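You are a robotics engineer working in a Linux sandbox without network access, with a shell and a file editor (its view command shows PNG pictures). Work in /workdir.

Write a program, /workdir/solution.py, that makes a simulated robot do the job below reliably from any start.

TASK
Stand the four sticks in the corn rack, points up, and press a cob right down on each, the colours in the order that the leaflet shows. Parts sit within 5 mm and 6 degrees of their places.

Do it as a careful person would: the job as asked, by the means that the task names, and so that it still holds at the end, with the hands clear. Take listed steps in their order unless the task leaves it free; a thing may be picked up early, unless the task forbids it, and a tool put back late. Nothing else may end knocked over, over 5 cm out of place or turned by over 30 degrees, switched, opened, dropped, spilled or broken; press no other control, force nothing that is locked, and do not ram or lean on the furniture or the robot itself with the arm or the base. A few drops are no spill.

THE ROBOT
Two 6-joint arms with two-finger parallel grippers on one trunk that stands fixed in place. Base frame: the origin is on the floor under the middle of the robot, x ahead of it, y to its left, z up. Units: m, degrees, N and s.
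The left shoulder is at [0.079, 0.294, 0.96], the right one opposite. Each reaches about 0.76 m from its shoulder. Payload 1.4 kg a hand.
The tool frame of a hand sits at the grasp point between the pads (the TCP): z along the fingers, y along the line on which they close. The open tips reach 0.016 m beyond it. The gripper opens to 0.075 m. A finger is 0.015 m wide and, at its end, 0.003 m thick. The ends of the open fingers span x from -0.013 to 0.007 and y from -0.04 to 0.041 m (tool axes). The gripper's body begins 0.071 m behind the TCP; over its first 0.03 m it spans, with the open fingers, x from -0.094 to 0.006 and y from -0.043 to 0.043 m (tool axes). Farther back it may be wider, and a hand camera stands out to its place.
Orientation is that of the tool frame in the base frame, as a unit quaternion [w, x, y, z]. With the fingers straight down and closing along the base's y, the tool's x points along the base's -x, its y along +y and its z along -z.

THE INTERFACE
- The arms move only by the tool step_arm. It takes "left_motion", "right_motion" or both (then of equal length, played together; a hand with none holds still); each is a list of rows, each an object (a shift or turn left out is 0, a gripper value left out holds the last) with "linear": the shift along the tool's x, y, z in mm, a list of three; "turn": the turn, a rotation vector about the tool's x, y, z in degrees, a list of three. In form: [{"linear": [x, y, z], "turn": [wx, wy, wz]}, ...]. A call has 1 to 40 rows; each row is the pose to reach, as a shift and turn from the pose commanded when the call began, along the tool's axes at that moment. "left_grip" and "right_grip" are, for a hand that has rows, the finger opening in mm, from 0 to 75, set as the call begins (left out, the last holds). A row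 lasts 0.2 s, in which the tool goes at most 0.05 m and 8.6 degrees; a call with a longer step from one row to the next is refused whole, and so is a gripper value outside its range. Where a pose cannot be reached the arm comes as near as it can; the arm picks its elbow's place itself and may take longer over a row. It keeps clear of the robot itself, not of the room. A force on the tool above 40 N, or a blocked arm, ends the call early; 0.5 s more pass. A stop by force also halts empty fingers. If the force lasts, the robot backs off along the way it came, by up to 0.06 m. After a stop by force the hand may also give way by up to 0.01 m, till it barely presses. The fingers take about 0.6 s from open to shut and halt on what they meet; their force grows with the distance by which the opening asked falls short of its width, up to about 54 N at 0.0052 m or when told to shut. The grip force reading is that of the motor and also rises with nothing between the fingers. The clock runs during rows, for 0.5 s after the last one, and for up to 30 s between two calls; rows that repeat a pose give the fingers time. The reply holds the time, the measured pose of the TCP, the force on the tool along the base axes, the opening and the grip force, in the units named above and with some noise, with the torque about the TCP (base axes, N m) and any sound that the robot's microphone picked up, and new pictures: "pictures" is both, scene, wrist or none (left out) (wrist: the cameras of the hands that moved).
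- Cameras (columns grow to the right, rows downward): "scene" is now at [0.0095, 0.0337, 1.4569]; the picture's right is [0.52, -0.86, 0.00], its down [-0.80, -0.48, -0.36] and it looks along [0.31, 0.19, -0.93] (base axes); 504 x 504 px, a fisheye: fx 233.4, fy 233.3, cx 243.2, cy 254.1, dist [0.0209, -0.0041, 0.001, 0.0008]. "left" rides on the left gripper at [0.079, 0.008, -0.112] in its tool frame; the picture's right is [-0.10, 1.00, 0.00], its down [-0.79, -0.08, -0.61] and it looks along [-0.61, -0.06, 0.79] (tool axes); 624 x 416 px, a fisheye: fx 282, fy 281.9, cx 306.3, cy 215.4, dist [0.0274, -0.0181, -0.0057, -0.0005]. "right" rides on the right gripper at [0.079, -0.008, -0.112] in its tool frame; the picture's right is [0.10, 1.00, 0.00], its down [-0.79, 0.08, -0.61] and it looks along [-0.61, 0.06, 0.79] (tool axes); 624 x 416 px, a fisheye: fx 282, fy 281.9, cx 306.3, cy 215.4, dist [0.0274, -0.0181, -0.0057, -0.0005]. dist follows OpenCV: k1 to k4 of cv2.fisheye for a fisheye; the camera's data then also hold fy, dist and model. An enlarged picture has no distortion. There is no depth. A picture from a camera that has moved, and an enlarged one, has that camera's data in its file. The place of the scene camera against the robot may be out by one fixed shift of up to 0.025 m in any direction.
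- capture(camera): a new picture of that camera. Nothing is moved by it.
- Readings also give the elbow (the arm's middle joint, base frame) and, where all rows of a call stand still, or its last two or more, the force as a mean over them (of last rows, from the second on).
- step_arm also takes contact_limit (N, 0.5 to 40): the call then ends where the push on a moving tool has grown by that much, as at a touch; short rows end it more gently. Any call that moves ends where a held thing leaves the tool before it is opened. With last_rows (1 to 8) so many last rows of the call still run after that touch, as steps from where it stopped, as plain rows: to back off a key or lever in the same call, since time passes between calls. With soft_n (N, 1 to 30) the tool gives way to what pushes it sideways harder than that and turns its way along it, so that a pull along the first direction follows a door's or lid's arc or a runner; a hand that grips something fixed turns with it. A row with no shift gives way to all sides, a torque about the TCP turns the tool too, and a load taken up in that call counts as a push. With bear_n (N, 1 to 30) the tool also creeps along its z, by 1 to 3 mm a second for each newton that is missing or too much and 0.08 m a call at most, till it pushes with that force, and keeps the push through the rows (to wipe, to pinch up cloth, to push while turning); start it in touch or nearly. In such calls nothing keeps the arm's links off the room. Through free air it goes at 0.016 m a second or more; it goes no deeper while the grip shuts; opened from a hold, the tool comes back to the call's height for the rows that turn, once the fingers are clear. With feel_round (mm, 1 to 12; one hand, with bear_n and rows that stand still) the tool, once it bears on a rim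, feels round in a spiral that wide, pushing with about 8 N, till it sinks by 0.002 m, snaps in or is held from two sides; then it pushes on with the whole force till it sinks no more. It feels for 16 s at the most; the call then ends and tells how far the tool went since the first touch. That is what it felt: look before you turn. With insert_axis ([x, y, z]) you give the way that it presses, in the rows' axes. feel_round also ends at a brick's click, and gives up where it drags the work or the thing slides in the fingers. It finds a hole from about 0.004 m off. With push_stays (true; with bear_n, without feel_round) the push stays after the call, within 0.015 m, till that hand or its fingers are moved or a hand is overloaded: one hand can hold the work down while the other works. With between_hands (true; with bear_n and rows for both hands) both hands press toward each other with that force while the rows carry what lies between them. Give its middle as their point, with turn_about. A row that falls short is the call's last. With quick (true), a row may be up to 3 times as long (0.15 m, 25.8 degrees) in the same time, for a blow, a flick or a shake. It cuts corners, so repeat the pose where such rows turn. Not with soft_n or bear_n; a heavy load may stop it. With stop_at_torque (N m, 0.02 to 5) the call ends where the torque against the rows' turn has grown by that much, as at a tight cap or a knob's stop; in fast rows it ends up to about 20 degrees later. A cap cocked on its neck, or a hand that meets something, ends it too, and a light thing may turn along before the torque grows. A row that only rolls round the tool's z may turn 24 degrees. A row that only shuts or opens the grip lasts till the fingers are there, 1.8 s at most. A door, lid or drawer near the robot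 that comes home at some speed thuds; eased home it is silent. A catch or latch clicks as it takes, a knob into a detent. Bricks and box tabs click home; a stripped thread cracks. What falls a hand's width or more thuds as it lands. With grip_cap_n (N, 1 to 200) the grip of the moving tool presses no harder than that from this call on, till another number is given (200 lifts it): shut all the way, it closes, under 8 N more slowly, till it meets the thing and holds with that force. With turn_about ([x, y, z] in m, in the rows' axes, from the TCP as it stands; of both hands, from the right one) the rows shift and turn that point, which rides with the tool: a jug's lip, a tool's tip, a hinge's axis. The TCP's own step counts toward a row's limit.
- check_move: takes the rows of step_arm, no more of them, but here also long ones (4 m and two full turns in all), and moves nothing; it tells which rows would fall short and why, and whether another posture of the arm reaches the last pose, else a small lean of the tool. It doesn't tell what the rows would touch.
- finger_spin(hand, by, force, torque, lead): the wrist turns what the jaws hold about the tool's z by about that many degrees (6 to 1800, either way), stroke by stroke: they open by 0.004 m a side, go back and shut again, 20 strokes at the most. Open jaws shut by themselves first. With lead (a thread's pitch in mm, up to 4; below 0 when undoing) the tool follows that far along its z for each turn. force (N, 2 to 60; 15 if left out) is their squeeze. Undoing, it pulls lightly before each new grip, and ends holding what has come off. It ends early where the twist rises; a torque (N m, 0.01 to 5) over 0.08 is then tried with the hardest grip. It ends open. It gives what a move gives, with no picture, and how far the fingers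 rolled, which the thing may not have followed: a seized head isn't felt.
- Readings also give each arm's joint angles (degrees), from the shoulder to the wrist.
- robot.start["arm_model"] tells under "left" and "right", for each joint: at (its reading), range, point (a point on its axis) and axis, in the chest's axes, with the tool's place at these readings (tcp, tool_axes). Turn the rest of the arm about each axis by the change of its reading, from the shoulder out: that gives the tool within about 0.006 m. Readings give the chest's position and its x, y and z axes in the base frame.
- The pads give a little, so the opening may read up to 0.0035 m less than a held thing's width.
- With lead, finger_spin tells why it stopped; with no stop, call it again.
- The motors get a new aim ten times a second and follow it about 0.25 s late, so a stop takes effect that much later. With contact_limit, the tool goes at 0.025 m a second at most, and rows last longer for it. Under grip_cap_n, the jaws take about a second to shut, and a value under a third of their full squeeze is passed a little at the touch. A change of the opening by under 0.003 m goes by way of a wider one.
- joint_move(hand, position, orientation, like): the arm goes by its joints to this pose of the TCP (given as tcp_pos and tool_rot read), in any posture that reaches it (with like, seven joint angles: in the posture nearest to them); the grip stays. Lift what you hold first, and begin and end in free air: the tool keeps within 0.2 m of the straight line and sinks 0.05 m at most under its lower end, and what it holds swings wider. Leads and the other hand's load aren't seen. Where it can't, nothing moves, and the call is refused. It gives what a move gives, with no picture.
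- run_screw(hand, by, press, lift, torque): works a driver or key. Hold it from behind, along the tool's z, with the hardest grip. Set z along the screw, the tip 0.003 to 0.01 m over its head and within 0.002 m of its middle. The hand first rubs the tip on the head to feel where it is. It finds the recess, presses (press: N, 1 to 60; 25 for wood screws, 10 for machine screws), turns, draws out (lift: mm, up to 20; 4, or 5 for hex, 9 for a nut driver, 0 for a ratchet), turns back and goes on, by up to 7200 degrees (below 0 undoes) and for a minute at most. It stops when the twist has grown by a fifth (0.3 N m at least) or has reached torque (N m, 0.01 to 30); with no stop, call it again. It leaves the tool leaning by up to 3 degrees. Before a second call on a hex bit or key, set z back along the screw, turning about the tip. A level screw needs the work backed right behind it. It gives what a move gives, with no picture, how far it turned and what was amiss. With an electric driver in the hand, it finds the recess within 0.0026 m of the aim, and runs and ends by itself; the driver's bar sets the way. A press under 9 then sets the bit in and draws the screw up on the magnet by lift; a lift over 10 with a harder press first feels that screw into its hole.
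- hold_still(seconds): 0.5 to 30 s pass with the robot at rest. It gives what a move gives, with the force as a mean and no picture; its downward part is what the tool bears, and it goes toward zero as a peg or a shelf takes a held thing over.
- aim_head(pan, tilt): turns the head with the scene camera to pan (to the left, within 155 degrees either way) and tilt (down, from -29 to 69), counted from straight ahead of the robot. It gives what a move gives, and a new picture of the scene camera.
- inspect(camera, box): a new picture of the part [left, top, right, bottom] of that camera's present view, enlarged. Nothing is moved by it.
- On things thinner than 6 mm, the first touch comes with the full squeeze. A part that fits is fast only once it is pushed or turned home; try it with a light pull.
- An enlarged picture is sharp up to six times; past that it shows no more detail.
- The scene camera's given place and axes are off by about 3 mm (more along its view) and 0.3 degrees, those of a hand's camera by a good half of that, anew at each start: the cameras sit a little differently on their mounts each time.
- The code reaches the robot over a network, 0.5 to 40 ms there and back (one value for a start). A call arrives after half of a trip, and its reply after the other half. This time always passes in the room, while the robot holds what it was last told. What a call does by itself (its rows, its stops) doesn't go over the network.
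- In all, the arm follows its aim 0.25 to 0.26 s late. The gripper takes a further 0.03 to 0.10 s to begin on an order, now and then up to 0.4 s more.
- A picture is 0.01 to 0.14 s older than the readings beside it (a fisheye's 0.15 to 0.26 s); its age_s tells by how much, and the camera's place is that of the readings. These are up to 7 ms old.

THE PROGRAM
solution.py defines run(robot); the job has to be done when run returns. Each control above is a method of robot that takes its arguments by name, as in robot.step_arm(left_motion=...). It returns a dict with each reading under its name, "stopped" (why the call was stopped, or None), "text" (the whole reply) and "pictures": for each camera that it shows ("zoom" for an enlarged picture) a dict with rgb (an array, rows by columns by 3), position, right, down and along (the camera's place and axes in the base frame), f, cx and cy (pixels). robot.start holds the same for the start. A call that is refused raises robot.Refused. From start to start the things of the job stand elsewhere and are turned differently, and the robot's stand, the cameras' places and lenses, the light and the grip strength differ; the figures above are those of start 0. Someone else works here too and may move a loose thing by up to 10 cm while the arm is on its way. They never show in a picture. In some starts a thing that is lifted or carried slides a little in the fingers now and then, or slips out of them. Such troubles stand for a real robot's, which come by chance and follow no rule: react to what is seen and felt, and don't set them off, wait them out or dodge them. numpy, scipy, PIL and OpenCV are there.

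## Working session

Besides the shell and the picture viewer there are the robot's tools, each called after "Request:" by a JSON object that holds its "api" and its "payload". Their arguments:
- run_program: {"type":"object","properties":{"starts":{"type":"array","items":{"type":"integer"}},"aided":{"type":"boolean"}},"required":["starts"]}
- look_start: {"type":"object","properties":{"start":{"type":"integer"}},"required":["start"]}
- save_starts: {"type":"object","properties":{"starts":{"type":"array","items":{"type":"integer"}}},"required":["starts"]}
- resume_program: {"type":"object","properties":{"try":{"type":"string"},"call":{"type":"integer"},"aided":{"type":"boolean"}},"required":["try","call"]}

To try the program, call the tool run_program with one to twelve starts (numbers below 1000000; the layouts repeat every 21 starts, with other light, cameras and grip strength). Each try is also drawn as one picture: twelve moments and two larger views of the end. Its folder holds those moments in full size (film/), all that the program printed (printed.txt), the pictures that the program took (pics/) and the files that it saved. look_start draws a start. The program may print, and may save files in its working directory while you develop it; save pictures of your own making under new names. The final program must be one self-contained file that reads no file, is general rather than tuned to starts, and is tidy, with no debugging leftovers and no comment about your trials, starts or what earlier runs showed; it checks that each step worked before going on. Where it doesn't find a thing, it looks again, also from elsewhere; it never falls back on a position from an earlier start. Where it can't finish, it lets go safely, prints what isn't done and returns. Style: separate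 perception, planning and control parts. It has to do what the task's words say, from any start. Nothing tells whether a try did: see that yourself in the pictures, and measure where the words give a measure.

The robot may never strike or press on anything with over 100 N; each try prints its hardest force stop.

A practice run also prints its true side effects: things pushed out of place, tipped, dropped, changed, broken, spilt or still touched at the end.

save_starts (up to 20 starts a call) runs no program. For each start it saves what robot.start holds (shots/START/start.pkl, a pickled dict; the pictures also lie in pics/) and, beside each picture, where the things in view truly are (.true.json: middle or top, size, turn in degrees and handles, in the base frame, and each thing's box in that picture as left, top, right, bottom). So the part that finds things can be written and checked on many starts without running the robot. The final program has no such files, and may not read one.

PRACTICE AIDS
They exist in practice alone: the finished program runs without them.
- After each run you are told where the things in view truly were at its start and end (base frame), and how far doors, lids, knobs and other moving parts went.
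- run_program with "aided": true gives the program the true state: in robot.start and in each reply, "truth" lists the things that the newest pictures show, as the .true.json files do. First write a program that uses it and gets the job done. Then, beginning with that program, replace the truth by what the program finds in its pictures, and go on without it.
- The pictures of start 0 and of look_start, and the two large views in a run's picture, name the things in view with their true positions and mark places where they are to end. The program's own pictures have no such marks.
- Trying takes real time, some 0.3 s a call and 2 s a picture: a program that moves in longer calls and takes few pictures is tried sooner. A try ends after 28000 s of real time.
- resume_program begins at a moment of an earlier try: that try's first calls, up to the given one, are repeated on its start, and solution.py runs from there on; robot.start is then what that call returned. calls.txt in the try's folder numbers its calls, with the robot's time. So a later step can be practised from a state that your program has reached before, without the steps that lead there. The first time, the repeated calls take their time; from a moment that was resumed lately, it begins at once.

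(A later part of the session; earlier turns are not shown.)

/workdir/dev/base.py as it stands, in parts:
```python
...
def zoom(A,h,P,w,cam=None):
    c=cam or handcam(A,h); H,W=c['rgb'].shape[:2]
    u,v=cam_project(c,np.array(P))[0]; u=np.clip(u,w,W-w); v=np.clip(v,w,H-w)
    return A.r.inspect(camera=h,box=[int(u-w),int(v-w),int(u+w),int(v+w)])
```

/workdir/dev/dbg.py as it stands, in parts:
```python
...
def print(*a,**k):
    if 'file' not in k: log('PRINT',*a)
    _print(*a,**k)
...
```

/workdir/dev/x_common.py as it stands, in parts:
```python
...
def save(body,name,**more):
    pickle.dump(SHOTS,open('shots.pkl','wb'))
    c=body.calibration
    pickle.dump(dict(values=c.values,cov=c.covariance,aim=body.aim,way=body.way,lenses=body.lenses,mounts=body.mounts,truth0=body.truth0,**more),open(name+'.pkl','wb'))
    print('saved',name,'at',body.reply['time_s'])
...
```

Request:
{"api": "run_program", "payload": {"starts": [105,106,107,108,109,110,111,113,114,115,116,117], "aided": true}}

```text
start 105: the program ran to its end; ended at 1251 s after 1014 calls; force stops 0; side effects: none; picture: runs/032_start105/film.png
truly, at the start (base frame, m): corn rack middle [0.7, 0.052, 0.762], turned -90.0 degrees; corn stick middle [0.555, -0.131, 0.759], turned -91.0 degrees; corn stick middle [0.554, -0.165, 0.759], turned -91.0 degrees; corn stick middle [0.553, -0.199, 0.759], turned -91.0 degrees; corn stick middle [0.552, -0.233, 0.759], turned -91.0 degrees; yellow corn cob middle [0.516, 0.13, 0.765], turned -90.0 degrees; purple corn cob middle [0.516, 0.284, 0.765], turned -90.0 degrees; white corn cob middle [0.515, 0.053, 0.765], turned -90.0 degrees; red corn cob middle [0.516, 0.207, 0.765], turned -90.0 degrees; cob tray middle [0.516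, 0.169, 0.747], turned -90.0 degrees; stick rest middle [0.551, -0.182, 0.748], turned -91.0 degrees
truly, at the end (base frame, m): corn rack middle [0.7, 0.053, 0.762], turned -90.0 degrees; corn stick middle [0.698, 0.159, 0.812], turned 0.0 degrees; corn stick middle [0.698, 0.086, 0.812], turned 0.0 degrees; corn stick middle [0.698, 0.016, 0.812], turned -36.0 degrees; corn stick middle [0.7, -0.051, 0.812], turned -16.0 degrees; yellow corn cob middle [0.695, 0.163, 0.912], turned -94.0 degrees; purple corn cob middle [0.695, 0.082, 0.912], turned -59.0 degrees; white corn cob middle [0.695, 0.012, 0.912], turned -90.0 degrees; red corn cob middle [0.7, -0.049, 0.912], turned -89.0 degrees; stick rest middle [0.551, -0.182, 0.748], turned -91.0 degrees

start 106: the program ran to its end; ended at 1034 s after 865 calls; force stops 0; side effects: none; picture: runs/032_start106/film.png
truly, at the start (base frame, m): corn rack middle [0.587, 0.151, 0.762], turned -91.0 degrees; corn stick middle [0.507, -0.093, 0.759], turned -64.0 degrees; corn stick middle [0.522, -0.123, 0.759], turned -64.0 degrees; corn stick middle [0.537, -0.154, 0.759], turned -64.0 degrees; corn stick middle [0.551, -0.185, 0.759], turned -64.0 degrees; yellow corn cob middle [0.408, 0.194, 0.765], turned -88.0 degrees; purple corn cob middle [0.403, 0.348, 0.765], turned -88.0 degrees; white corn cob middle [0.411, 0.117, 0.765], turned -88.0 degrees; red corn cob middle [0.406, 0.271, 0.765], turned -88.0 degrees; cob tray middle [0.407, 0.233, 0.747], turned -88.0 degrees; stick rest middle [0.527, -0.14, 0.748], turned -64.0 degrees
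truly, at the end (base frame, m): corn rack middle [0.587, 0.151, 0.762], turned -91.0 degrees; corn stick middle [0.591, 0.258, 0.812], turned 71.0 degrees; corn stick middle [0.586, 0.188, 0.812], turned 53.0 degrees; corn stick middle [0.588, 0.117, 0.812], turned 50.0 degrees; corn stick middle [0.585, 0.048, 0.812], turned -3.0 degrees; yellow corn cob middle [0.594, 0.262, 0.912], turned -102.0 degrees; purple corn cob middle [0.582, 0.191, 0.912], turned -86.0 degrees; white corn cob middle [0.592, 0.121, 0.912], turned -48.0 degrees; red corn cob middle [0.587, 0.051, 0.912], turned -55.0 degrees; cob tray middle [0.407, 0.233, 0.747], turned -88.0 degrees; stick rest middle [0.527, -0.14, 0.748], turned -64.0 degrees

start 107: the program ran to its end; ended at 516 s after 375 calls; force stops 0; side effects: none; picture: runs/032_start107/film.png
truly, at the start (base frame, m): corn rack middle [0.584, 0.101, 0.762], turned -88.0 degrees; corn stick middle [0.516, -0.116, 0.759], turned -120.0 degrees; corn stick middle [0.499, -0.146, 0.759], turned -120.0 degrees; corn stick middle [0.482, -0.175, 0.759], turned -120.0 degrees; corn stick middle [0.465, -0.205, 0.759], turned -120.0 degrees; yellow corn cob middle [0.409, 0.198, 0.765], turned -90.0 degrees; purple corn cob middle [0.41, 0.352, 0.765], turned -90.0 degrees; white corn cob middle [0.408, 0.121, 0.765], turned -90.0 degrees; red corn cob middle [0.409, 0.275, 0.765], turned -90.0 degrees; cob tray middle [0.409, 0.237, 0.747], turned -90.0 degrees; stick rest middle [0.488, -0.159, 0.748], turned -120.0 degrees
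truly, at the end (base frame, m): corn rack middle [0.584, 0.101, 0.762], turned -88.0 degrees; corn stick middle [0.58, 0.207, 0.812], turned -22.0 degrees; corn stick middle [0.499, -0.146, 0.759], turned -120.0 degrees; corn stick middle [0.482, -0.175, 0.759], turned -120.0 degrees; corn stick middle [0.465, -0.205, 0.759], turned -120.0 degrees; yellow corn cob middle [0.409, 0.198, 0.765], turned -90.0 degrees; purple corn cob middle [0.41, 0.352, 0.765], turned -90.0 degrees; white corn cob middle [0.408, 0.121, 0.765], turned -90.0 degrees; red corn cob middle [0.409, 0.275, 0.765], turned -90.0 degrees; cob tray middle [0.409, 0.237, 0.747], turned -90.0 degrees; stick rest middle [0.488, -0.159, 0.748], turned -120.0 degrees
stick 2: the stick is not where it was
stick 2: the stick is not where it was
stick 2: the stick is not where it was
stick 2: the stick is not where it was
stick 2: the stick is not where it was
stick 2: the stick is not where it was
stick 2: the stick is not where it was
stick 2: the stick is not where it was
not done: stick 2
not done: stick 3
not done: stick 4
not done: cob 1
not done: cob 2
not done: cob 3
not done: cob 4

start 108: the simulator could not run this start; take another

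start 109: the program ran to its end; ended at 1796 s after 1489 calls; force stops 0; side effects: none; picture: runs/032_start109/film.png
truly, at the start (base frame, m): corn rack middle [0.699, 0.167, 0.762], turned -90.0 degrees; corn stick middle [0.56, -0.087, 0.759], turned -106.0 degrees; corn stick middle [0.551, -0.12, 0.759], turned -106.0 degrees; corn stick middle [0.541, -0.153, 0.759], turned -106.0 degrees; corn stick middle [0.532, -0.185, 0.759], turned -106.0 degrees; yellow corn cob middle [0.515, 0.175, 0.765], turned -88.0 degrees; purple corn cob middle [0.51, 0.329, 0.765], turned -88.0 degrees; white corn cob middle [0.518, 0.098, 0.765], turned -88.0 degrees; red corn cob middle [0.513, 0.252, 0.765], turned -88.0 degrees; cob tray middle [0.514, 0.213, 0.747], turned -88.0 degrees; stick rest middle [0.543, -0.136, 0.748], turned -106.0 degrees
truly, at the end (base frame, m): corn rack middle [0.699, 0.167, 0.762], turned -90.0 degrees; corn stick middle [0.697, 0.273, 0.812], turned -11.0 degrees; corn stick middle [0.697, 0.203, 0.812], turned 0.0 degrees; corn stick middle [0.699, 0.133, 0.812], turned -9.0 degrees; corn stick middle [0.699, 0.062, 0.812], turned -30.0 degrees; yellow corn cob middle [0.694, 0.276, 0.912], turned -97.0 degrees; purple corn cob middle [0.694, 0.205, 0.912], turned -54.0 degrees; white corn cob middle [0.51, 0.099, 0.766], turned -87.0 degrees; red corn cob middle [0.513, 0.252, 0.765], turned -88.0 degrees; stick rest middle [0.543, -0.136, 0.748], turned -106.0 degrees; cob tray middle [0.514, 0.213, 0.747], turned -88.0 degrees
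cob 3: the white cob cannot be lined up
cob 3: the white cob cannot be lined up
cob 3: the white cob cannot be lined up
cob 3: the white cob cannot be lined up
cob 3: the white cob cannot be lined up
cob 3: the white cob cannot be lined up
cob 3: the white cob cannot be lined up
cob 3: the white cob cannot be lined up
not done: cob 3
not done: cob 4

start 110: the program ran to its end; ended at 319 s after 182 calls; force stops 0; side effects: none; picture: runs/032_start110/film.png
truly, at the start (base frame, m): corn rack middle [0.721, 0.19, 0.762], turned 166.0 degrees; corn stick middle [0.439, -0.013, 0.759], turned -86.0 degrees; corn stick middle [0.441, -0.046, 0.759], turned -86.0 degrees; corn stick middle [0.443, -0.08, 0.759], turned -86.0 degrees; corn stick middle [0.446, -0.114, 0.759], turned -86.0 degrees; yellow corn cob middle [0.449, 0.195, 0.765], turned -89.0 degrees; purple corn cob middle [0.446, 0.349, 0.765], turned -89.0 degrees; white corn cob middle [0.45, 0.118, 0.765], turned -89.0 degrees; red corn cob middle [0.448, 0.272, 0.765], turned -89.0 degrees; cob tray middle [0.448, 0.233, 0.747], turned -89.0 degrees; stick rest middle [0.439, -0.064, 0.748], turned -86.0 degrees
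truly, at the end (base frame, m): corn rack middle [0.721, 0.19, 0.762], turned 166.0 degrees; corn stick middle [0.439, -0.013, 0.759], turned -86.0 degrees; corn stick middle [0.441, -0.046, 0.759], turned -86.0 degrees; corn stick middle [0.443, -0.08, 0.759], turned -86.0 degrees; corn stick middle [0.446, -0.114, 0.759], turned -86.0 degrees; yellow corn cob middle [0.449, 0.195, 0.765], turned -89.0 degrees; purple corn cob middle [0.446, 0.349, 0.765], turned -89.0 degrees; white corn cob middle [0.45, 0.118, 0.765], turned -89.0 degrees; red corn cob middle [0.448, 0.272, 0.765], turned -89.0 degrees; cob tray middle [0.448, 0.233, 0.747], turned -89.0 degrees; stick rest middle [0.439, -0.064, 0.748], turned -86.0 degrees
stick 1: the stick is out of reach
stick 1: the stick is out of reach
stick 1: the stick is out of reach
stick 1: the stick is out of reach
stick 1: the stick is out of reach
stick 1: the stick is out of reach
stick 1: the stick is out of reach
stick 1: the stick is out of reach
not done: stick 1
not done: stick 2
not done: stick 3
not done: stick 4
not done: cob 1
not done: cob 2
not done: cob 3
not done: cob 4

start 111: the program ran to its end; ended at 1494 s after 1273 calls; force stops 0; side effects: none; picture: runs/032_start111/film.png
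truly, at the start (base frame, m): corn rack middle [0.7, 0.03, 0.762], turned -90.0 degrees; corn stick middle [0.475, -0.125, 0.759], turned -100.0 degrees; corn stick middle [0.469, -0.158, 0.759], turned -100.0 degrees; corn stick middle [0.463, -0.192, 0.759], turned -100.0 degrees; corn stick middle [0.457, -0.225, 0.759], turned -100.0 degrees; yellow corn cob middle [0.526, 0.08, 0.765], turned -92.0 degrees; purple corn cob middle [0.531, 0.234, 0.765], turned -92.0 degrees; white corn cob middle [0.523, 0.003, 0.765], turned -92.0 degrees; red corn cob middle [0.529, 0.157, 0.765], turned -92.0 degrees; cob tray middle [0.527, 0.119, 0.747], turned -92.0 degrees; stick rest middle [0.463, -0.175, 0.748], turned -100.0 degrees
truly, at the end (base frame, m): corn rack middle [0.7, 0.03, 0.762], turned -90.0 degrees; corn stick middle [0.698, 0.136, 0.812], turned -18.0 degrees; corn stick middle [0.698, 0.066, 0.812], turned -18.0 degrees; corn stick middle [0.698, -0.004, 0.812], turned -19.0 degrees; corn stick middle [0.698, -0.074, 0.812], turned -56.0 degrees; yellow corn cob middle [0.694, 0.139, 0.912], turned -88.0 degrees; purple corn cob middle [0.694, 0.069, 0.912], turned -62.0 degrees; white corn cob middle [0.694, -0.002, 0.912], turned -74.0 degrees; red corn cob middle [0.694, -0.071, 0.912], turned 28.0 degrees; stick rest middle [0.463, -0.175, 0.748], turned -100.0 degrees
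cob 2: the purple cob has slipped out of the left hand
cob 4: the red cob cannot be lined up
cob 4: the red cob cannot be lined up
cob 4: the red cob is not where it was
cob 4: the hands are in each other's way at the red cob
cob 4: the hands are in each other's way at the red cob

start 113: the program ran to its end; ended at 1083 s after 931 calls; force stops 0; side effects: none; picture: runs/032_start113/film.png
truly, at the start (base frame, m): corn rack middle [0.638, 0.178, 0.762], turned -85.0 degrees; corn stick middle [0.465, -0.06, 0.759], turned -91.0 degrees; corn stick middle [0.464, -0.094, 0.759], turned -91.0 degrees; corn stick middle [0.463, -0.128, 0.759], turned -91.0 degrees; corn stick middle [0.463, -0.162, 0.759], turned -91.0 degrees; yellow corn cob middle [0.446, 0.203, 0.765], turned -91.0 degrees; purple corn cob middle [0.45, 0.357, 0.765], turned -91.0 degrees; white corn cob middle [0.445, 0.126, 0.765], turned -91.0 degrees; red corn cob middle [0.448, 0.28, 0.765], turned -91.0 degrees; stick rest middle [0.461, -0.111, 0.748], turned -91.0 degrees; cob tray middle [0.447, 0.242, 0.747], turned -91.0 degrees
truly, at the end (base frame, m): corn rack middle [0.638, 0.178, 0.762], turned -85.0 degrees; corn stick middle [0.63, 0.281, 0.812], turned -15.0 degrees; corn stick middle [0.633, 0.213, 0.812], turned 25.0 degrees; corn stick middle [0.641, 0.143, 0.812], turned -4.0 degrees; corn stick middle [0.648, 0.073, 0.812], turned 0.0 degrees; yellow corn cob middle [0.635, 0.278, 0.912], turned -91.0 degrees; purple corn cob middle [0.63, 0.212, 0.912], turned -51.0 degrees; white corn cob middle [0.539, 0.085, 0.786], turned -77.0 degrees; red corn cob middle [0.448, 0.28, 0.766], turned -91.0 degrees; stick rest middle [0.461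, -0.111, 0.748], turned -91.0 degrees; cob tray middle [0.447, 0.242, 0.747], turned -91.0 degrees
cob 3: the white cob has slipped out of the left hand
cob 3: the white cob has slipped out of the left hand
cob 3: the white cob is not where it was
cob 3: the white cob is not where it was
cob 3: the white cob is not where it was
cob 3: the white cob is not where it was
cob 3: the white cob is not where it was
cob 3: the white cob is not where it was
not done: cob 3
not done: cob 4

start 114: the program ran to its end; ended at 2069 s after 1739 calls; force stops 0; side effects: none; picture: runs/032_start114/film.png
truly, at the start (base frame, m): corn rack middle [0.743, -0.081, 0.762], turned -89.0 degrees; corn stick middle [0.555, -0.226, 0.759], turned -107.0 degrees; corn stick middle [0.545, -0.258, 0.759], turned -107.0 degrees; corn stick middle [0.534, -0.291, 0.759], turned -107.0 degrees; corn stick middle [0.524, -0.323, 0.759], turned -107.0 degrees; yellow corn cob middle [0.562, -0.005, 0.765], turned -89.0 degrees; purple corn cob middle [0.558, 0.149, 0.765], turned -89.0 degrees; white corn cob middle [0.564, -0.082, 0.765], turned -89.0 degrees; red corn cob middle [0.56, 0.072, 0.765], turned -89.0 degrees; cob tray middle [0.561, 0.034, 0.747], turned -89.0 degrees; stick rest middle [0.537, -0.274, 0.748], turned -107.0 degrees
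truly, at the end (base frame, m): corn rack middle [0.743, -0.081, 0.762], turned -89.0 degrees; corn stick middle [0.74, 0.026, 0.812], turned 1.0 degrees; corn stick middle [0.741, -0.048, 0.812], turned -37.0 degrees; corn stick middle [0.742, -0.117, 0.812], turned -58.0 degrees; corn stick middle [0.743, -0.186, 0.812], turned -98.0 degrees; yellow corn cob middle [0.736, 0.03, 0.912], turned -13.0 degrees; purple corn cob middle [0.738, -0.051, 0.912], turned -154.0 degrees; white corn cob middle [0.738, -0.119, 0.912], turned -84.0 degrees; red corn cob middle [0.74, -0.186, 0.912], turned -150.0 degrees; stick rest middle [0.537, -0.274, 0.748], turned -107.0 degrees
stick 1: the stick does not go right down
cob 2: the right hand does not see the purple cob
cob 2: the right hand does not see the purple cob
cob 3: the white cob cannot be lined up
cob 3: the white cob cannot be lined up
cob 3: the white cob cannot be lined up

start 115: the program ran to its end; ended at 1348 s after 1134 calls; force stops 0; side effects: none; picture: runs/032_start115/film.png
truly, at the start (base frame, m): corn rack middle [0.7, -0.041, 0.762], turned -89.0 degrees; corn stick middle [0.549, -0.209, 0.759], turned -77.0 degrees; corn stick middle [0.557, -0.243, 0.759], turned -77.0 degrees; corn stick middle [0.565, -0.276, 0.759], turned -77.0 degrees; corn stick middle [0.573, -0.309, 0.759], turned -77.0 degrees; yellow corn cob middle [0.525, 0.012, 0.765], turned -88.0 degrees; purple corn cob middle [0.519, 0.166, 0.765], turned -88.0 degrees; white corn cob middle [0.527, -0.065, 0.765], turned -88.0 degrees; red corn cob middle [0.522, 0.089, 0.765], turned -88.0 degrees; cob tray middle [0.523, 0.05, 0.747], turned -88.0 degrees; stick rest middle [0.558,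 -0.26, 0.748], turned -77.0 degrees
truly, at the end (base frame, m): corn rack middle [0.7, -0.041, 0.762], turned -89.0 degrees; corn stick middle [0.697, 0.065, 0.812], turned -18.0 degrees; corn stick middle [0.698, -0.005, 0.812], turned -25.0 degrees; corn stick middle [0.699, -0.075, 0.812], turned -70.0 degrees; corn stick middle [0.7, -0.148, 0.812], turned -77.0 degrees; yellow corn cob middle [0.693, 0.068, 0.912], turned -89.0 degrees; purple corn cob middle [0.694, -0.001, 0.912], turned -85.0 degrees; white corn cob middle [0.696, -0.074, 0.912], turned -73.0 degrees; red corn cob middle [0.697, -0.152, 0.912], turned -156.0 degrees; stick rest middle [0.558, -0.26, 0.748], turned -77.0 degrees
stick 4: the stick does not go in

start 116: the program ran to its end; ended at 1046 s after 875 calls; force stops 0; side effects: none; picture: runs/032_start116/film.png
truly, at the start (base frame, m): corn rack middle [0.6, 0.13, 0.762], turned -90.0 degrees; corn stick middle [0.463, -0.049, 0.759], turned -93.0 degrees; corn stick middle [0.461, -0.083, 0.759], turned -93.0 degrees; corn stick middle [0.459, -0.117, 0.759], turned -93.0 degrees; corn stick middle [0.457, -0.151, 0.759], turned -93.0 degrees; yellow corn cob middle [0.412, 0.192, 0.765], turned -96.0 degrees; purple corn cob middle [0.427, 0.345, 0.765], turned -96.0 degrees; white corn cob middle [0.404, 0.115, 0.765], turned -96.0 degrees; red corn cob middle [0.42, 0.269, 0.765], turned -96.0 degrees; cob tray middle [0.416, 0.23, 0.747], turned -96.0 degrees; stick rest middle [0.457, -0.1, 0.748], turned -93.0 degrees
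truly, at the end (base frame, m): corn rack middle [0.6, 0.13, 0.762], turned -90.0 degrees; corn stick middle [0.601, 0.233, 0.812], turned 5.0 degrees; corn stick middle [0.601, 0.166, 0.812], turned -1.0 degrees; corn stick middle [0.601, 0.093, 0.812], turned -6.0 degrees; corn stick middle [0.601, 0.024, 0.812], turned -13.0 degrees; yellow corn cob middle [0.604, 0.23, 0.912], turned -98.0 degrees; purple corn cob middle [0.604, 0.169, 0.912], turned -60.0 degrees; white corn cob middle [0.605, 0.09, 0.912], turned -61.0 degrees; red corn cob middle [0.604, 0.021, 0.912], turned -61.0 degrees; cob tray middle [0.416, 0.23, 0.747], turned -96.0 degrees; stick rest middle [0.457, -0.1, 0.748], turned -93.0 degrees

start 117: the program ran to its end; ended at 2012 s after 1662 calls; force stops 0; side effects: none; picture: runs/032_start117/film.png
truly, at the start (base frame, m): corn rack middle [0.7, 0.03, 0.762], turned -90.0 degrees; corn stick middle [0.559, -0.146, 0.759], turned -82.0 degrees; corn stick middle [0.564, -0.18, 0.759], turned -82.0 degrees; corn stick middle [0.568, -0.213, 0.759], turned -82.0 degrees; corn stick middle [0.573, -0.247, 0.759], turned -82.0 degrees; yellow corn cob middle [0.519, 0.056, 0.765], turned -83.0 degrees; purple corn cob middle [0.5, 0.209, 0.765], turned -83.0 degrees; white corn cob middle [0.529, -0.02, 0.765], turned -83.0 degrees; red corn cob middle [0.51, 0.133, 0.765], turned -83.0 degrees; cob tray middle [0.515, 0.095, 0.747], turned -83.0 degrees
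truly, at the end (base frame, m): corn rack middle [0.7, 0.03, 0.762], turned -90.0 degrees; corn stick middle [0.699, 0.136, 0.812], turned -34.0 degrees; corn stick middle [0.698, 0.066, 0.812], turned -1.0 degrees; corn stick middle [0.698, -0.004, 0.812], turned -11.0 degrees; corn stick middle [0.699, -0.074, 0.812], turned 160.0 degrees; yellow corn cob middle [0.695, 0.14, 0.912], turned -111.0 degrees; purple corn cob middle [0.695, 0.068, 0.912], turned -85.0 degrees; white corn cob middle [0.695, 0.0, 0.912], turned -86.0 degrees; red corn cob middle [0.699, -0.072, 0.912], turned -92.0 degrees; stick rest middle [0.563, -0.197, 0.748], turned -82.0 degrees
stick 4: the stick in the left hand cannot be made out
stick 4: the stick in the left hand cannot be made out
cob 1: the left arm was stopped (joint 4 at its end (1 is at the shoulder)
cob 3: the white cob cannot be lined up
cob 3: the white cob cannot be lined up
cob 3: the white cob cannot be lined up
cob 3: the white cob cannot be lined up
cob 3: the white cob cannot be lined up
```

```bash
cd /workdir/runs; du -sh 032_start105; for r in 032_*; do echo $r $(tail -1 $r/log.txt) CHECKs $(grep -c "CHECK.*short" $r/log.txt) stops $(grep -c STOPPED $r/log.txt); done; grep -h CHECK 032_start105/log.txt | head -3; cat 032_*/log.txt | grep CHECK | grep short | sed -E 's/.*\(row [0-9]+: ([^;]*);.*/\1/' | sort | uniq -c; head -4 032_start107/log.txt | cut -c1-900;  grep -A12 "supply stick 1" 032_start107/log.txt | head -24 | cut -c1-250
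```

```text
1.3G	032_start105
032_start105 1014 1251s end, real 1935s CHECKs 0 stops 3
032_start106 865 1034s end, real 1596s CHECKs 0 stops 1
032_start107 375 516s end, real 1078s CHECKs 0 stops 0
032_start108 1668 2066s lay_down left CHECKs 0 stops 1
032_start109 1489 1796s end, real 2912s CHECKs 0 stops 1
032_start110 182 319s end, real 881s CHECKs 0 stops 0
032_start111 1273 1494s end, real 2216s CHECKs 0 stops 4
032_start113 931 1083s end, real 1799s CHECKs 0 stops 3
032_start114 1739 2069s end, real 2961s CHECKs 0 stops 4
032_start115 1134 1348s end, real 1998s CHECKs 0 stops 4
032_start116 875 1046s end, real 1617s CHECKs 0 stops 1
032_start117 1662 2012s end, real 2871s CHECKs 1 stops 2
1 0s   CHECK: every row is in reach
2 0s   CHECK: every row is in reach
      1 joint 4 at its end (1 is at the shoulder)
1 0s   CHECK: every row is in reach
2 0s   CHECK: every row is in reach
8 6s find_rack .
87 93s search_table
221 263s supply stick 1 real 490s
222 263s   find wood -> [[504, -135, 754], [487, -165, 754], [471, -196, 752]]
222 263s pick left stick .
228 276s PRINT stick 2: the stick is not where it was
228 276s recover .
236 284s     fit011 ['s*'] stick agree 1.00 moved [-0.3  0.5  0.  -0.1  0.1  0. ] views
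236 284s     fit012 ['s*'] stick agree 0.00 moved [0. 0. 0. 0. 0. 0.] views
236 284s   take_stock . -> rack [582.7 112.6] stick0 [-0.1  0.6  0. ]
236 284s search_table
242 284s supply stick 1 real 585s
243 284s   find wood -> [[505, -136, 752], [487, -165, 755], [472, -196, 752]]
243 284s pick left stick .
248 315s PRINT stick 2: the stick is not where it was
248 315s recover .
256 322s     fit013 ['s*'] stick agree 1.00 moved [-0.3  0.6  0.1 -0.   0.1  0. ] views
256 322s     fit014 ['s*'] stick agree 0.00 moved [0. 0. 0. 0. 0. 0.] views
256 322s   take_stock . -> rack [582.7 112.6] stick0 [-0.1  0.6  0.1]
256 322s search_table
262 322s supply stick 1 real 663s
263 322s   find wood -> [[505, -136, 752], [487, -165, 755], [470, -195, 754]]
263 322s pick right stick .
268 347s PRINT stick 2: the stick is not where it was
268 347s recover .
276 353s     fit015 ['s*'] stick agree 1.00 moved [-0.3  0.5  0.  -0.1  0.1  0. ] views
```

```bash
cd /workdir/runs; rm -rf 02[4-9]_start7/pics 02[4-9]_start7/fit* 030_start7/pics 0[01]*/pics 02[0-2]*/pics; grep -E "survey|confirm|  \[\(" 032_start107/log.txt | cut -c1-700 | head; cat /workdir/dev/ld.py; sed -n '/^def spot_parts/,/^def confirm_part/p' /workdir/dev/parts/45_table.py /workdir/dev/parts/40_parts.py; ls 032_start107/pics | wc -l
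```

```text
93 93s   survey -> rack [582.7 112.6 738.2] yaw -86.9 order ['yellow', 'purple', 'white', 'red'] sides (np.float64(-0.4150000000000001), 0.6) sights s+1 l+3 l+7 l+8 l+20 l+23 l+28 l+52 r+62 r+72 r+86 r+96 r+128 r+148 r+168
   [('stick', [520, -105, 755], -29, 0.72), ('stick', [488, -166, 751], -29, 0.81), ('stick', [470, -195, 754], -29, 0.78), ('stick', [504, -135, 753], -29, 0.69), ('yellow cob', [408, 207, 762], 0, 0.87), ('white cob', [406, 129, 766], 0, 0.41), ('purple cob', [408, 362, 759], 0, 0.77), ('red cob', [408, 285, 762], 0, 0.87)]
99 125s     confirm right stick [ 517.2 -105.1  756.1] merit 0.67
exec(open('/workdir/dev/ov.py').read())
import types,copyreg
_m=sys.modules['sol']=types.ModuleType('sol')
def _shape(n): return STICK if n=='stick' else COB
for _c in [c for c in list(globals().values()) if isinstance(c,type)]+[_shape]: setattr(_m,_c.__name__,_c)
def loadfit(run,n): return pickle.load(open(glob.glob('/workdir/runs/%s*/fit%03d.pkl'%(run,n))[0],'rb'))
def spot_parts(view, colour, around, radius):
    """Parts of one colour that seem to lie near a point and at its height; they may be the wrong way round."""
    shape = shape_of(colour)
    step = min(shape.radius / 2.5, 0.003)
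    count = int((2 * radius + shape.length) / step)
    length, width, aside = (round(size / step) for size in (0.48 * shape.length, 1.3 * shape.radius, 2 * shape.radius))
    image = evidence(view, colour, view.focal / np.linalg.norm(around - view.eye))
    found = []
    for angle in np.arange(0, 180, 3 if shape is STICK else 6) * DEG:
        frame = pose_of(around, turn(2, angle))
        half = cv2.blur(flattened(view, image, frame, count, step), (length, width))
        half = np.maximum(half - np.maximum(np.roll(half, aside, 0), np.roll(half, -aside, 0)), 0)
        score = np.sqrt(np.roll(half, length // 2, 1) * np.roll(half, -length // 2, 1))
        for row, column in np.argwhere((score > 0.38) & (score == cv2.dilate(score, np.ones((aside, length))))):
            middle = apply(frame, np.array([column - count / 2, row - count / 2, 0]) * step)
            found.append((score[row, column], middle, angle))
    parts = []
    for score, middle, angle in sorted(found, key=lambda item: -item[0]):
        if np.linalg.norm(middle - around) < radius and all(distance_to_part(middle, part) > shape.radius for part in parts):
            parts.append(Part(shape, part_pose(middle - shape.length / 2 * heading(angle), heading(angle)), colour))
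    return parts


def confirm_part(view, spotted, hidden):
224
```

```bash
cd /workdir/dev; cat parts/20_things.py; cat parts/40_parts.py
```

```text
# ======================================================================================
# The things of the job
# ======================================================================================

TABLE_HEIGHT_GUESS = 0.74
CLUTTER_HEIGHT = 0.017      # the tray's rim and the stick rest stay below this

# The rack's frame lies on the table under its middle; x runs along the holes, from left
# to right for someone who faces the label.
RACK_HALF = np.array([0.145, 0.055])
RACK_HEIGHT = 0.045
RACK_CORNERS = np.array([[sx * RACK_HALF[0], sy * RACK_HALF[1], z] for z in (RACK_HEIGHT, 0.0)
                         for sx, sy in ((-1, -1), (1, -1), (1, 1), (-1, 1))])
HOLE_RADIUS = 0.004
RACK_HOLES = np.array([[x, 0.0, RACK_HEIGHT] for x in (-0.105, -0.035, 0.035, 0.105)])
HOLE_NUMBERS = range(len(RACK_HOLES))

# The leaflet's frame lies in the middle of its lower edge; x runs to the right and y up the sheet.
LEAFLET_SIZE = np.array([0.424, 0.3])
LEAFLET_SLOPE = 60 * DEG
LEAFLET_CORNERS = np.array([[-0.5, 0, 0], [0.5, 0, 0], [0.5, 1, 0], [-0.5, 1, 0]]) * np.r_[LEAFLET_SIZE, 0]


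@dataclass(frozen=True)
class Shape:
    """A body of revolution: its radius at some distances from its foot."""
    name: str
    heights: tuple
    radii: tuple
    roughness: float        # how far its outline strays from that
    weight: float           # in N
    seat: float             # height of its foot over the rack's top when it is right down

    @property
    def length(self):
        return self.heights[-1]

    @property
    def radius(self):
        return max(self.radii)

    def radius_at(self, heights):
        return np.interp(heights, self.heights, self.radii)


STICK = Shape("stick", (0, 0.001, 0.118, 0.13), (0.0025, 0.0035, 0.0035, 0.0007), 0.0002, 0.0, -0.038)
COB = Shape("cob", (0, 0.006, 0.1, 0.13, 0.15), (0.017, 0.0215, 0.021, 0.016, 0.006), 0.001, 2.1, 0.052)

# Tints (log of red over green, and of blue over green), and how much they vary.
TINTS = {"wood": (0.26, -0.42, 0.1, 0.12), "white": (0.15, -0.3, 0.08, 0.09), "yellow": (0.35, -1.1, 0.13, 0.3),
         "red": (0.9, -0.35, 0.25, 0.18), "purple": (0.28, 0.2, 0.14, 0.13),
         "paper": (0.15, -0.2, 0.1, 0.1), "table": (0.41, -0.4, 0.08, 0.09)}
COB_COLOURS = ("white", "yellow", "red", "purple")


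@dataclass(eq=False)
class Part:
    """A stick or a cob. Its frame lies in the middle of its foot, with z toward its point."""
    shape: Shape
    pose: np.ndarray
    colour: str = "wood"
    merit: float = 1.0      # how clearly it was seen

    def at(self, height):
        return self.pose[:3, 3] + np.multiply.outer(height, self.axis)

    @property
    def axis(self):
        return self.pose[:3, 2]

    @property
    def middle(self):
        return self.at(self.shape.length / 2)

    @property
    def ends(self):
        return self.at(np.array([0, self.shape.length]))

    def __str__(self):
        return name_of(self.colour)


def name_of(colour):
    return "stick" if colour == "wood" else f"{colour} cob"


def shape_of(colour):
    return STICK if colour == "wood" else COB


def part_pose(foot, axis):
    """A part's frame; its x points down if the part lies, and ahead if it stands."""
    axis = unit(np.asarray(axis, float))
    across = unit(np.cross(axis, X if abs(axis[2]) > 0.9 else -Z))
    return pose_of(foot, np.stack([np.cross(across, axis), across, axis], -1))


# ======================================================================================
# Perception: sticks and cobs
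# ======================================================================================

TONE_STEP = np.array([0.08, 0.08, 0.3])     # a clear difference in the two tints and in brightness
NO_SPIN = np.array([1, 1, 1, 1, 1, 0])      # a part looks the same however it is spun


def tones(rgb, blur):
    """Two tints and the brightness, all as logarithms."""
    logs = cv2.GaussianBlur(np.log(rgb + 10), (0, 0), blur)
    return np.stack([logs[..., 0] - logs[..., 1], logs[..., 2] - logs[..., 1], logs.mean(-1)], -1)


def likeness(tone, colour):
    tint = np.array(TINTS[colour])
    return np.exp(-0.5 * np.sum(((tone[..., :2] - tint[:2]) / tint[2:]) ** 2, -1))


def edge_merit(inside, outside, colour):
    """From 0 to 1: how much these tones look like the edge of a thing of that colour."""
    contrast = np.sum(((inside - outside) / TONE_STEP) ** 2, -1)
    return likeness(inside, colour) ** 0.4 * contrast / (contrast + 2) * (1 - 0.5 * likeness(outside, colour))


def edges_merit(image, pixels, outward, colour):
    """The same for pixels of a picture of tones, with the step from each to just outside."""
    limit = np.array(image.shape[1::-1]) - 1
    sides = [np.clip(np.rint(pixels + side * outward), 0, limit).astype(int) for side in (-1, 1)]
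    return edge_merit(*(image[side[..., 1], side[..., 0]] for side in sides), colour)


def seek(merit, doubt):
    """Random search for the move of highest merit, among moves with about the given covariance."""
    root, size = np.linalg.cholesky(doubt), len(doubt)
    random = np.random.default_rng(3)
    tries = np.r_[np.zeros((1, size)), random.normal(0, 1.5, (1500, size))]
    for spread in (0.7, 0.45, 0.3, 0.2, 0.12, 0.07, 0.04, 0.0):
        merits = merit(tries @ root.T) - 0.004 * np.sum(tries ** 2, 1)
        best = tries[np.argsort(-merits)[:20]]
        jitter = random.normal(0, spread, (400, size)) * random.uniform(0.3, 1, (400, 1))
        tries = np.r_[best, np.repeat(best, 20, 0) + jitter]
    return root @ best[0], merits.max()


def outline(view, shape, camera, count=240):
    """Points of a shape's outline, as seen by a camera posed in its frame, and their outward normals."""
    ring = heading(np.linspace(0, 2 * np.pi, 48, endpoint=False))
    rings = np.concatenate([radius * ring + height * Z for height, radius in zip(shape.heights, shape.radii)])
    pixels = view.project(rings, camera)
    hull = cv2.convexHull(pixels.astype(np.float32), returnPoints=False)[:, 0]
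    hull = np.append(hull, hull[0])
    run = np.r_[0, np.cumsum(np.linalg.norm(np.diff(rings[hull], axis=0), axis=1))]
    places = np.linspace(0, run[-1], count, endpoint=False)
    points = np.stack([np.interp(places, run, column) for column in rings[hull].T], -1)
    sides = np.diff(pixels[hull], axis=0)[np.searchsorted(run, places, "right") - 1]
    normals = unit(sides[:, ::-1] * [1, -1])
    if shape is COB and camera[2, 3] < 0:       # the cut face is in view, and the colour ends at its near rim
        rim = points[:, 2] < 1e-6
        toward, down = unit(camera[:3, 3] * [1, 1, 0]), unit(np.diff(view.project(np.outer([0.01, 0], Z), camera), axis=0)[0])
        points[rim] -= 2 * np.outer(points[rim] @ toward, toward)
        normals[rim] = 2 * np.outer(normals[rim] @ down, down) - normals[rim]
    return points, normals


def pose_doubt(shift, swivel, pivot):
    """Covariance of a part's pose that may shift, and swivel about a point on its axis."""
    lever = np.eye(6)
    lever[0, 4], lever[1, 3] = -pivot, pivot
    spread = np.r_[np.broadcast_to(shift, 3), np.broadcast_to(swivel, 2), 1e-3]
    return lever @ np.diag(spread ** 2) @ lever.T


def standing_doubt(shape):
    """Covariance of the pose of a part in the rack, which leans as far as its stick has play."""
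    return pose_doubt([0.0007, 0.0007, 0.002], 2 * DEG, STICK.seat / 2 - shape.seat)


def held_doubt(seat, looseness):
    """Covariance of the pose of a part that may have slid and swung between the pads."""
    spread = np.array([0.004, 0.002, 0.004, 1.2 * DEG, 4 * DEG, 1.2 * DEG]) * looseness ** np.array([1, 0.4, 1, 0.4, 1, 0.4])
    moves = slopes(lambda six: difference(seat, nudge(six) @ seat), np.zeros(6)) * spread
    return moves @ moves.T


@dataclass
class Guess:
    """A part to look for, the doubt of its pose, and the hand that carries it, if one does."""
    part: Part
    doubt: np.ndarray
    carrier: str = None


class Silhouette:
    """One part in one view. `visible` tells which of some points in the part's frame are not hidden."""

    END_WEIGHT = {STICK: 2.0, COB: 0.6}

    def __init__(self, view, part, visible):
        self.view, self.part, self.visible = view, part, visible
        self.scale = view.focal / np.linalg.norm(part.middle - view.eye)        # pixels for a metre
        self.inset = min(0.45 * part.shape.radius, 0.0035) * self.scale
        self.marks, self.support, self.merit = None, 0.0, 0.0

    def at_ends(self, points):
        return (points[:, 2] < 0.0012) | (points[:, 2] > self.part.shape.length - 0.009)

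    def trace(self, camera, count):
        points, normals = outline(self.view, self.part.shape, camera, count)
        pixels = self.view.project(points, camera)
        inside = np.all((pixels > 3) & (pixels < np.array(self.view.raw.shape[1::-1]) - 4), 1)
        keep = inside & self.visible(points)
        return points[keep], pixels[keep], normals[keep]

    def search(self, camera, doubt):
        """The camera's pose in the part's frame that lays the outline best on edges of the part's colour."""
        points, _, normals = self.trace(camera, 240)
        if len(points) < 25:
            return camera
        keep = self.at_ends(points) | (np.arange(len(points)) % 3 == 0)
        points, normals = points[keep], normals[keep]
        weights = np.where(self.at_ends(points), self.END_WEIGHT[self.part.shape], 1.0)
        image = tones(self.view.raw, max(0.45 * self.inset, 0.8))

        def merit(moves):
            pixels = self.view.project(apply(nudge(moves * NO_SPIN), points), camera)
            return edges_merit(image, pixels, self.inset * normals, self.part.colour) @ weights / weights.sum()

        move, self.merit = seek(merit, doubt)
        return inverse(nudge(move * NO_SPIN)) @ camera

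    def mark(self, camera, reach):
        """Find the edges within so many insets of the outline."""
        points, pixels, normals = self.trace(camera, 240)
        self.marks, self.support = None, 0.0
        if len(points) < 25:
            return
        blur = max(0.8, self.part.shape.roughness * self.scale)
        reach = max(reach * self.inset, 2.0) + blur
        steps = np.linspace(-reach, reach, 25)
        tone = self.view.sample(pixels[:, None] + steps[:, None] * normals[:, None], tones(self.view.raw, blur))
        inside, outside = tone[:, :4].mean(1), tone[:, -4:].mean(1)
        level = np.sum(tone * ((inside - outside) / TONE_STEP ** 2)[:, None], -1)
        offsets, _ = peaks(level[:, :-2] - level[:, 2:], steps[1:-1])
        merit = np.nan_to_num(edge_merit(inside, outside, self.part.colour))
        good = np.isfinite(offsets) & (merit > 0.12)
        self.support = good.mean()
        if good.sum() >= 15:
            self.error = 0.4 + self.part.shape.roughness * self.scale
            weights = np.sqrt(merit[good]) / self.error / 2
            self.marks = Marks(points[good], pixels[good] + offsets[good, None] * normals[good], normals[good], weights)

    def residuals(self, camera, swelling):
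        """Robust misses of the marks; the whole outline may look swollen or shrunk by a little."""
        misses = (self.marks.misses(self.view, camera) + swelling * 0.6 * self.error) / (1.5 * self.error)
        return np.sign(misses) * np.sqrt(np.log1p(misses ** 2)) * 1.5 * self.error * self.marks.weights

    def agreement(self, camera):
        """The share of the outline that should be seen and is."""
        if self.marks is None:
            return 0.0
        return self.support * np.mean(np.abs(self.marks.misses(self.view, camera)) < 2.5 * self.error)


class Fit:
    """Poses of some parts and of the cameras that see them, fitted together to the parts' outlines.

    `hidden(view, part, points)` tells which points in the room something else hides from a view.
    `anchors` has for some views, by their number, marks of points whose place in the room is known.
    """

    LEAST_SUPPORT = 0.4

    def __init__(self, views, guesses, hidden, anchors=None):
        self.views, self.guesses, self.anchors = views, guesses, anchors or {}
        self.roots = [np.linalg.cholesky(item.doubt) for item in guesses + views]
        self.pairs = list(itertools.product(range(len(views)), range(len(guesses))))
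        self.state = np.zeros(6 * len(self.roots) + len(self.pairs))       # in standard deviations
        self.covariance = np.eye(len(self.state))
        self.silhouettes = {}
        if self.anchors:
            self.solve()
        for v, g in self.pairs:
            view, part = views[v], guesses[g].part
            silhouette = Silhouette(view, part, lambda points, view=view, part=part:
                                    ~hidden(view, part, apply(part.pose, points)))
            start = self.camera(v, g)
            doubt = self.doubt_of(lambda state: difference(inverse(start), inverse(self.camera(v, g, state))))
            doubt += np.diag(np.r_[np.full(3, 0.0005), np.full(3, 0.003)] ** 2)
            silhouette.mark(silhouette.search(start, doubt), 1.0)
            if silhouette.marks is not None and silhouette.support > self.LEAST_SUPPORT:
                self.silhouettes[v, g] = silhouette
                self.solve(wide=True)
        for reach in (0.9, 0.7):
            for (v, g), silhouette in list(self.silhouettes.items()):
                silhouette.mark(self.camera(v, g), reach)
                if silhouette.marks is None:
                    del self.silhouettes[v, g]
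            self.solve()

    def moved(self, k, state):
        return nudge(self.roots[k] @ (self.state if state is None else state)[6 * k:6 * k + 6])

    def view_pose(self, v, state=None):
        return self.views[v].pose @ self.moved(len(self.guesses) + v, state)

    def part_pose(self, g, state=None):
        pose = self.guesses[g].part.pose @ self.moved(g, state)
        for v, view in enumerate(self.views):
            if view.camera == self.guesses[g].carrier:
                return self.view_pose(v, state) @ inverse(view.pose) @ pose
        return pose

    def offset(self, g):
        """How far a part's middle is from where it was thought to be."""
        part = self.guesses[g].part
        return replace(part, pose=self.part_pose(g)).middle - part.middle

    def camera(self, v, g, state=None):
        return inverse(self.part_pose(g, state)) @ self.view_pose(v, state)

    def as_seen(self, v, pose):
        """Where a fitted pose lies for the arm that carries a view's camera, going by that arm's readings."""
        return self.views[v].pose @ inverse(self.view_pose(v)) @ pose

    def doubt_of(self, function):
        """Covariance of some function of the fitted state."""
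        moves = slopes(function, self.state)
        return moves @ self.covariance @ moves.T

    def solve(self, wide=False):
        swellings = 6 * len(self.roots)

        def residuals(state, loose=False):
            rows = [state] + [marks.misses(self.views[v], self.view_pose(v, state)) * marks.weights
                              for v, marks in self.anchors.items()]
            for (v, g), silhouette in self.silhouettes.items():
                camera = self.camera(v, g, state)
                rows.append(silhouette.marks.misses(silhouette.view, camera) * silhouette.marks.weights if loose
                            else silhouette.residuals(camera, state[swellings + self.pairs.index((v, g))]))
            return np.concatenate(rows)

        if wide:
            self.state = least_squares(residuals, self.state, args=(True,), max_nfev=4).x
        result = least_squares(residuals, self.state, max_nfev=8)
        self.state, self.covariance = result.x, np.linalg.inv(result.jac.T @ result.jac)

    def merit(self):
        return sum(silhouette.merit for silhouette in self.silhouettes.values())

    def agreement(self, g, v=None):
        """How much of a part's outline is found in one view, or in the best one."""
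        return max([silhouette.agreement(self.camera(*pair)) for pair, silhouette in self.silhouettes.items()
                    if pair[1] == g and v in (None, pair[0])], default=0.0)
```

```bash
cd /workdir/dev; cat parts/45_table.py | sed -n '1,40p;62,118p'; cat ov.py; sed -n '/^class View/,/^def /p' parts/30_view.py
```

```text
# ======================================================================================
# Perception: what lies on the table, and the leaflet
# ======================================================================================

def flattened(view, image, frame, count, step):
    """The image as it falls on a frame's xy plane, in a square of count pixels around its origin."""
    corners = np.array([[0, 0], [count, 0], [count, count], [0, count]], np.float32)
    pixels = view.project(apply(frame, np.c_[(corners - count / 2) * step, np.zeros(4)]))
    mapping = cv2.getPerspectiveTransform(corners, pixels.astype(np.float32))
    return cv2.warpPerspective(image.astype(np.float32), mapping, (count, count), flags=cv2.WARP_INVERSE_MAP | 1)


def evidence(view, colour, scale):
    """From 0 to 1 for each pixel: how much it looks like a part of this colour, at so many pixels for a metre.

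    The pale ones need more than their tint: a stick is a bright line, and the white cob has kernels.
    """
    tone = tones(view.raw, max((0.0006 if colour == "wood" else 0.002) * scale, 0.6))
    like = likeness(tone, colour)
    if colour == "wood":
        disc = cv2.getStructuringElement(cv2.MORPH_ELLIPSE, (int(0.006 * scale) * 2 + 1,) * 2)
        return like * np.clip(cv2.morphologyEx(tone[..., 2], cv2.MORPH_TOPHAT, disc) / 0.3, 0, 1)
    if colour == "white":
        fine = tones(view.raw, max(0.0008 * scale, 0.7))[..., 2]
        dy, dx = (slope * 0.001 * scale for slope in np.gradient(fine))
        xx, xy, yy = (cv2.GaussianBlur(product, (0, 0), 0.003 * scale) for product in (dx * dx, dx * dy, dy * dy))
        grain = np.sqrt(np.maximum((xx + yy) / 2 - np.hypot((xx - yy) / 2, xy), 0))
        return like * np.clip(grain / 0.008 - 0.5, 0, 1)
    return like


def spot_parts(view, colour, around, radius):
    """Parts of one colour that seem to lie near a point and at its height; they may be the wrong way round."""
    shape = shape_of(colour)
    step = min(shape.radius / 2.5, 0.003)
    count = int((2 * radius + shape.length) / step)
    length, width, aside = (round(size / step) for size in (0.48 * shape.length, 1.3 * shape.radius, 2 * shape.radius))
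    image = evidence(view, colour, view.focal / np.linalg.norm(around - view.eye))
    found = []
    for angle in np.arange(0, 180, 3 if shape is STICK else 6) * DEG:
        return None
    pose = fit.as_seen(0, fit.part_pose(0))
    return replace(spotted, pose=part_pose(pose[:3, 3], pose[:3, 2]), merit=fit.merit())


def right_edge(view, inside):
    """The y at which the table ends, going to the right from a point on it."""
    ahead, aside = np.meshgrid(np.linspace(-0.12, 0.05, 20), np.arange(-0.3, -0.7, -0.005))
    pixels = view.project(np.stack([inside[0] + ahead, aside, np.full_like(aside, inside[2])], -1))
    brown = np.nan_to_num(view.sample(pixels, likeness(tones(view.raw, 1.0), "table")))
    return aside[np.argmin(np.append((brown > 0.3).mean(1)[:-1] > 0.25, False)), 0]


def find_leaflet(view, rack):
    """Pose of the leaflet, found by the racks printed on it and fitted to its edges; or None."""
    real = cv2.dilate(view.mask(apply(rack, RACK_CORNERS)), np.ones((9, 9)))
    printed = np.argwhere(cv2.erode((greenness(view.rgb) > 0.025) * (1 - real), np.ones((3, 3))))[:, ::-1]
    if len(printed) < 100:
        return None
    middle = np.array([0, 0.4 * LEAFLET_SIZE[1], 0])
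    seen = view.on_level(np.percentile(printed, [3, 97], axis=0).mean(0), rack[2, 3] + middle[1] * np.sin(LEAFLET_SLOPE))
    following = np.roll(LEAFLET_CORNERS, -1, 0)
    points = np.linspace(LEAFLET_CORNERS, following, 32, axis=1)[:, 1:-1].reshape(-1, 3)
    outward = np.repeat(unit(np.cross(following - LEAFLET_CORNERS, Z)), 30, 0)
    image = tones(view.raw, 0.8)

    def sheets(moves):
        rot = turn(2, moves[..., 2] - np.pi / 2) @ turn(0, LEAFLET_SLOPE)
        return pose_of(seen + moves * [1, 1, 0], rot) @ pose_of(-middle)

    def merit(moves):
        pixels, beyond = (view.project(apply(sheets(moves), p)) for p in (points, points + 0.005 * outward))
        return edges_merit(image, pixels, beyond - pixels, "paper").mean(1)

    move, best = seek(merit, np.diag([0.025, 0.025, 12 * DEG]) ** 2)
    return sheets(move) if best > 0.25 else None


def read_order(view, leaflet):
    """The colours, from left to right, in the leaflet's drawing of the rack from above; or None."""
    green = cv2.morphologyEx((greenness(view.rgb) > 0.04).astype(np.uint8), cv2.MORPH_CLOSE, np.ones((3, 3)))
    contours, family = cv2.findContours(green, cv2.RETR_CCOMP, cv2.CHAIN_APPROX_NONE)
    tone = tones(view.raw, 0.8)
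    tints = np.array([TINTS[colour] for colour in COB_COLOURS])
    for k, drawing in enumerate(contours):
        discs = [cv2.minEnclosingCircle(hole) for hole, (*_, parent) in zip(contours, family[0])
                 if parent == k and cv2.contourArea(hole) > max(0.015 * cv2.contourArea(drawing), 20)]
        if len(discs) != len(COB_COLOURS):
            continue
        discs.sort(key=lambda disc: view.rays(disc[0]) @ leaflet[:3, 0])
        spread = heading(np.arange(40) * 2.4)[:, :2] * np.sqrt(np.linspace(0, 0.4, 40))[:, None]
        seen = np.array([view.sample(middle + radius * spread, tone)[:, :2].mean(0) for middle, radius in discs])
        costs = np.sum(((seen[:, None] - tints[:, :2]) / tints[:, 2:]) ** 2, -1)
        ranked = sorted((costs[range(len(discs)), order].sum(), order) for order in itertools.permutations(range(len(discs))))
        if ranked[1][0] > ranked[0][0] + 6:
            return [COB_COLOURS[k] for k in ranked[0][1]]
    return None
exec(open('/workdir/dev/lib.py').read())
def mkview(s):
    v=View(s['camera'],s['pic'],s['joints']); v.pose=s['pose']; v.doubt=s['doubt']; return v
def draw_pts(im,px,col,r=1):
    for p in px:
        if np.all(np.abs(p)<3000): cv2.circle(im,tuple(int(round(a*8)) for a in p),int(r*8),col,1,cv2.LINE_AA,3)
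def sheet(ims,cols,size=None,out='/workdir/pics/m1.png'):
    size=size or 1600//cols; rows=(len(ims)+cols-1)//cols; W=np.zeros((rows*size,cols*size,3),np.uint8)
    for i,im in enumerate(ims):
        k=size/max(im.shape[:2]); im=cv2.resize(im,None,fx=k,fy=k,interpolation=cv2.INTER_AREA); W[i//cols*size:i//cols*size+im.shape[0],i%cols*size:i%cols*size+im.shape[1]]=im[:size,:size]
    Image.fromarray(W).save(out)
def show_fit(fit,v,label=''):
    view=fit.views[v]; im=view.raw.astype(np.uint8).copy()
    for g,G in enumerate(fit.guesses):
        c0=inverse(G.part.pose)@view.pose; draw_pts(im,view.project(outline(view,G.part.shape,c0,60)[0],c0),(0,128,255),0.7)
        c=fit.camera(v,g); draw_pts(im,view.project(outline(view,G.part.shape,c,120)[0],c),(255,0,255),0.7)
        S=fit.silhouettes.get((v,g))
        if S: draw_pts(im,S.marks.pixels,(0,255,0),0.5)
        label+=' %.2f'%fit.agreement(g,v)
    cv2.putText(im,label,(5,25),0,0.8,(0,255,255),2); return im
class View(Eye):
    """An enlarged picture, which has no distortion, with the best known pose of its camera."""

    def __init__(self, camera, picture, joints):
        super().__init__(camera, joints, camera_pose(picture))
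        self.raw = np.asarray(picture["rgb"], np.float32)
        self.rgb = cv2.GaussianBlur(self.raw, (0, 0), 0.8)
        self.focal, self.centre = picture["f"], np.array([picture["cx"], picture["cy"]])
        self.pose = self.read_pose
        self.doubt = np.eye(6)      # covariance of the pose, in the camera's axes

    @property
    def eye(self):
        return self.pose[:3, 3]

    def project(self, points, pose=None):
        pose = self.pose if pose is None else pose
        local = (points - pose[:3, 3]) @ pose[:3, :3]
        return self.centre + self.focal * local[..., :2] / np.maximum(local[..., 2:], 1e-3)

    def rays(self, pixels):
        flat = (np.asarray(pixels, float) - self.centre) / self.focal
        return unit(np.concatenate([flat, np.ones(flat.shape[:-1] + (1,))], -1) @ self.pose[:3, :3].T)

    def on_level(self, pixels, height):
        rays = self.rays(pixels)
        return self.eye + rays * (height - self.eye[2]) / np.minimum(rays[..., 2:], -1e-3)

    def mask(self, points, pose=None):
        """The part of the picture that the hull of some points covers."""
        hull = cv2.convexHull(np.round(self.project(points, pose)).astype(np.int32))
        return cv2.fillConvexPoly(np.zeros(self.raw.shape[:2], np.uint8), hull, 1)

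    def sample(self, pixels, image=None):
        """The image at these pixels; NaN outside the picture."""
        image = self.rgb if image is None else image
        where = [pixels[..., 1], pixels[..., 0]]
        if image.ndim == 2:
            return ndimage.map_coordinates(image, where, order=1, cval=np.nan)
        return np.stack([self.sample(pixels, image[..., k]) for k in range(3)], -1)


def greenness(rgb):
```

```bash
cd /workdir/runs/032_start107; python3 - <<'E'
import json,glob,numpy as np
from PIL import Image
fs=[f for f in sorted(glob.glob('pics/*zoom.json')) if json.load(open(f))['position'][2]<1.3]
print(len(fs),[f[5:8] for f in fs]); print({k:v for k,v in json.load(open(fs[-1])).items()})
W=Image.new('RGB',(1600,800))
for i,f in enumerate(fs[-8:]):
    im=Image.open(f[:-4]+'png').convert('RGB'); im.thumbnail((400,400)); W.paste(im,(400*(i%4),400*(i//4)))
W.save('/workdir/pics/m1.png')
E
```

```text
36 ['018', '023', '029', '035', '041', '047', '053', '062', '068', '074', '080', '086', '092', '098', '117', '135', '145', '147', '169', '172', '186', '188', '197', '199', '208', '210', '220', '222', '259', '282', '303', '325', '347', '368', '389', '410']
{'position': [0.3868, -0.0943, 0.9104], 'right': [0.3497, 0.9358, -0.0445], 'down': [0.6287, -0.1992, 0.7517], 'along': [0.6946, -0.2908, -0.658], 'f': 612.6, 'cx': 318.9, 'cy': 497.6, 'age_s': 0.252}
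```

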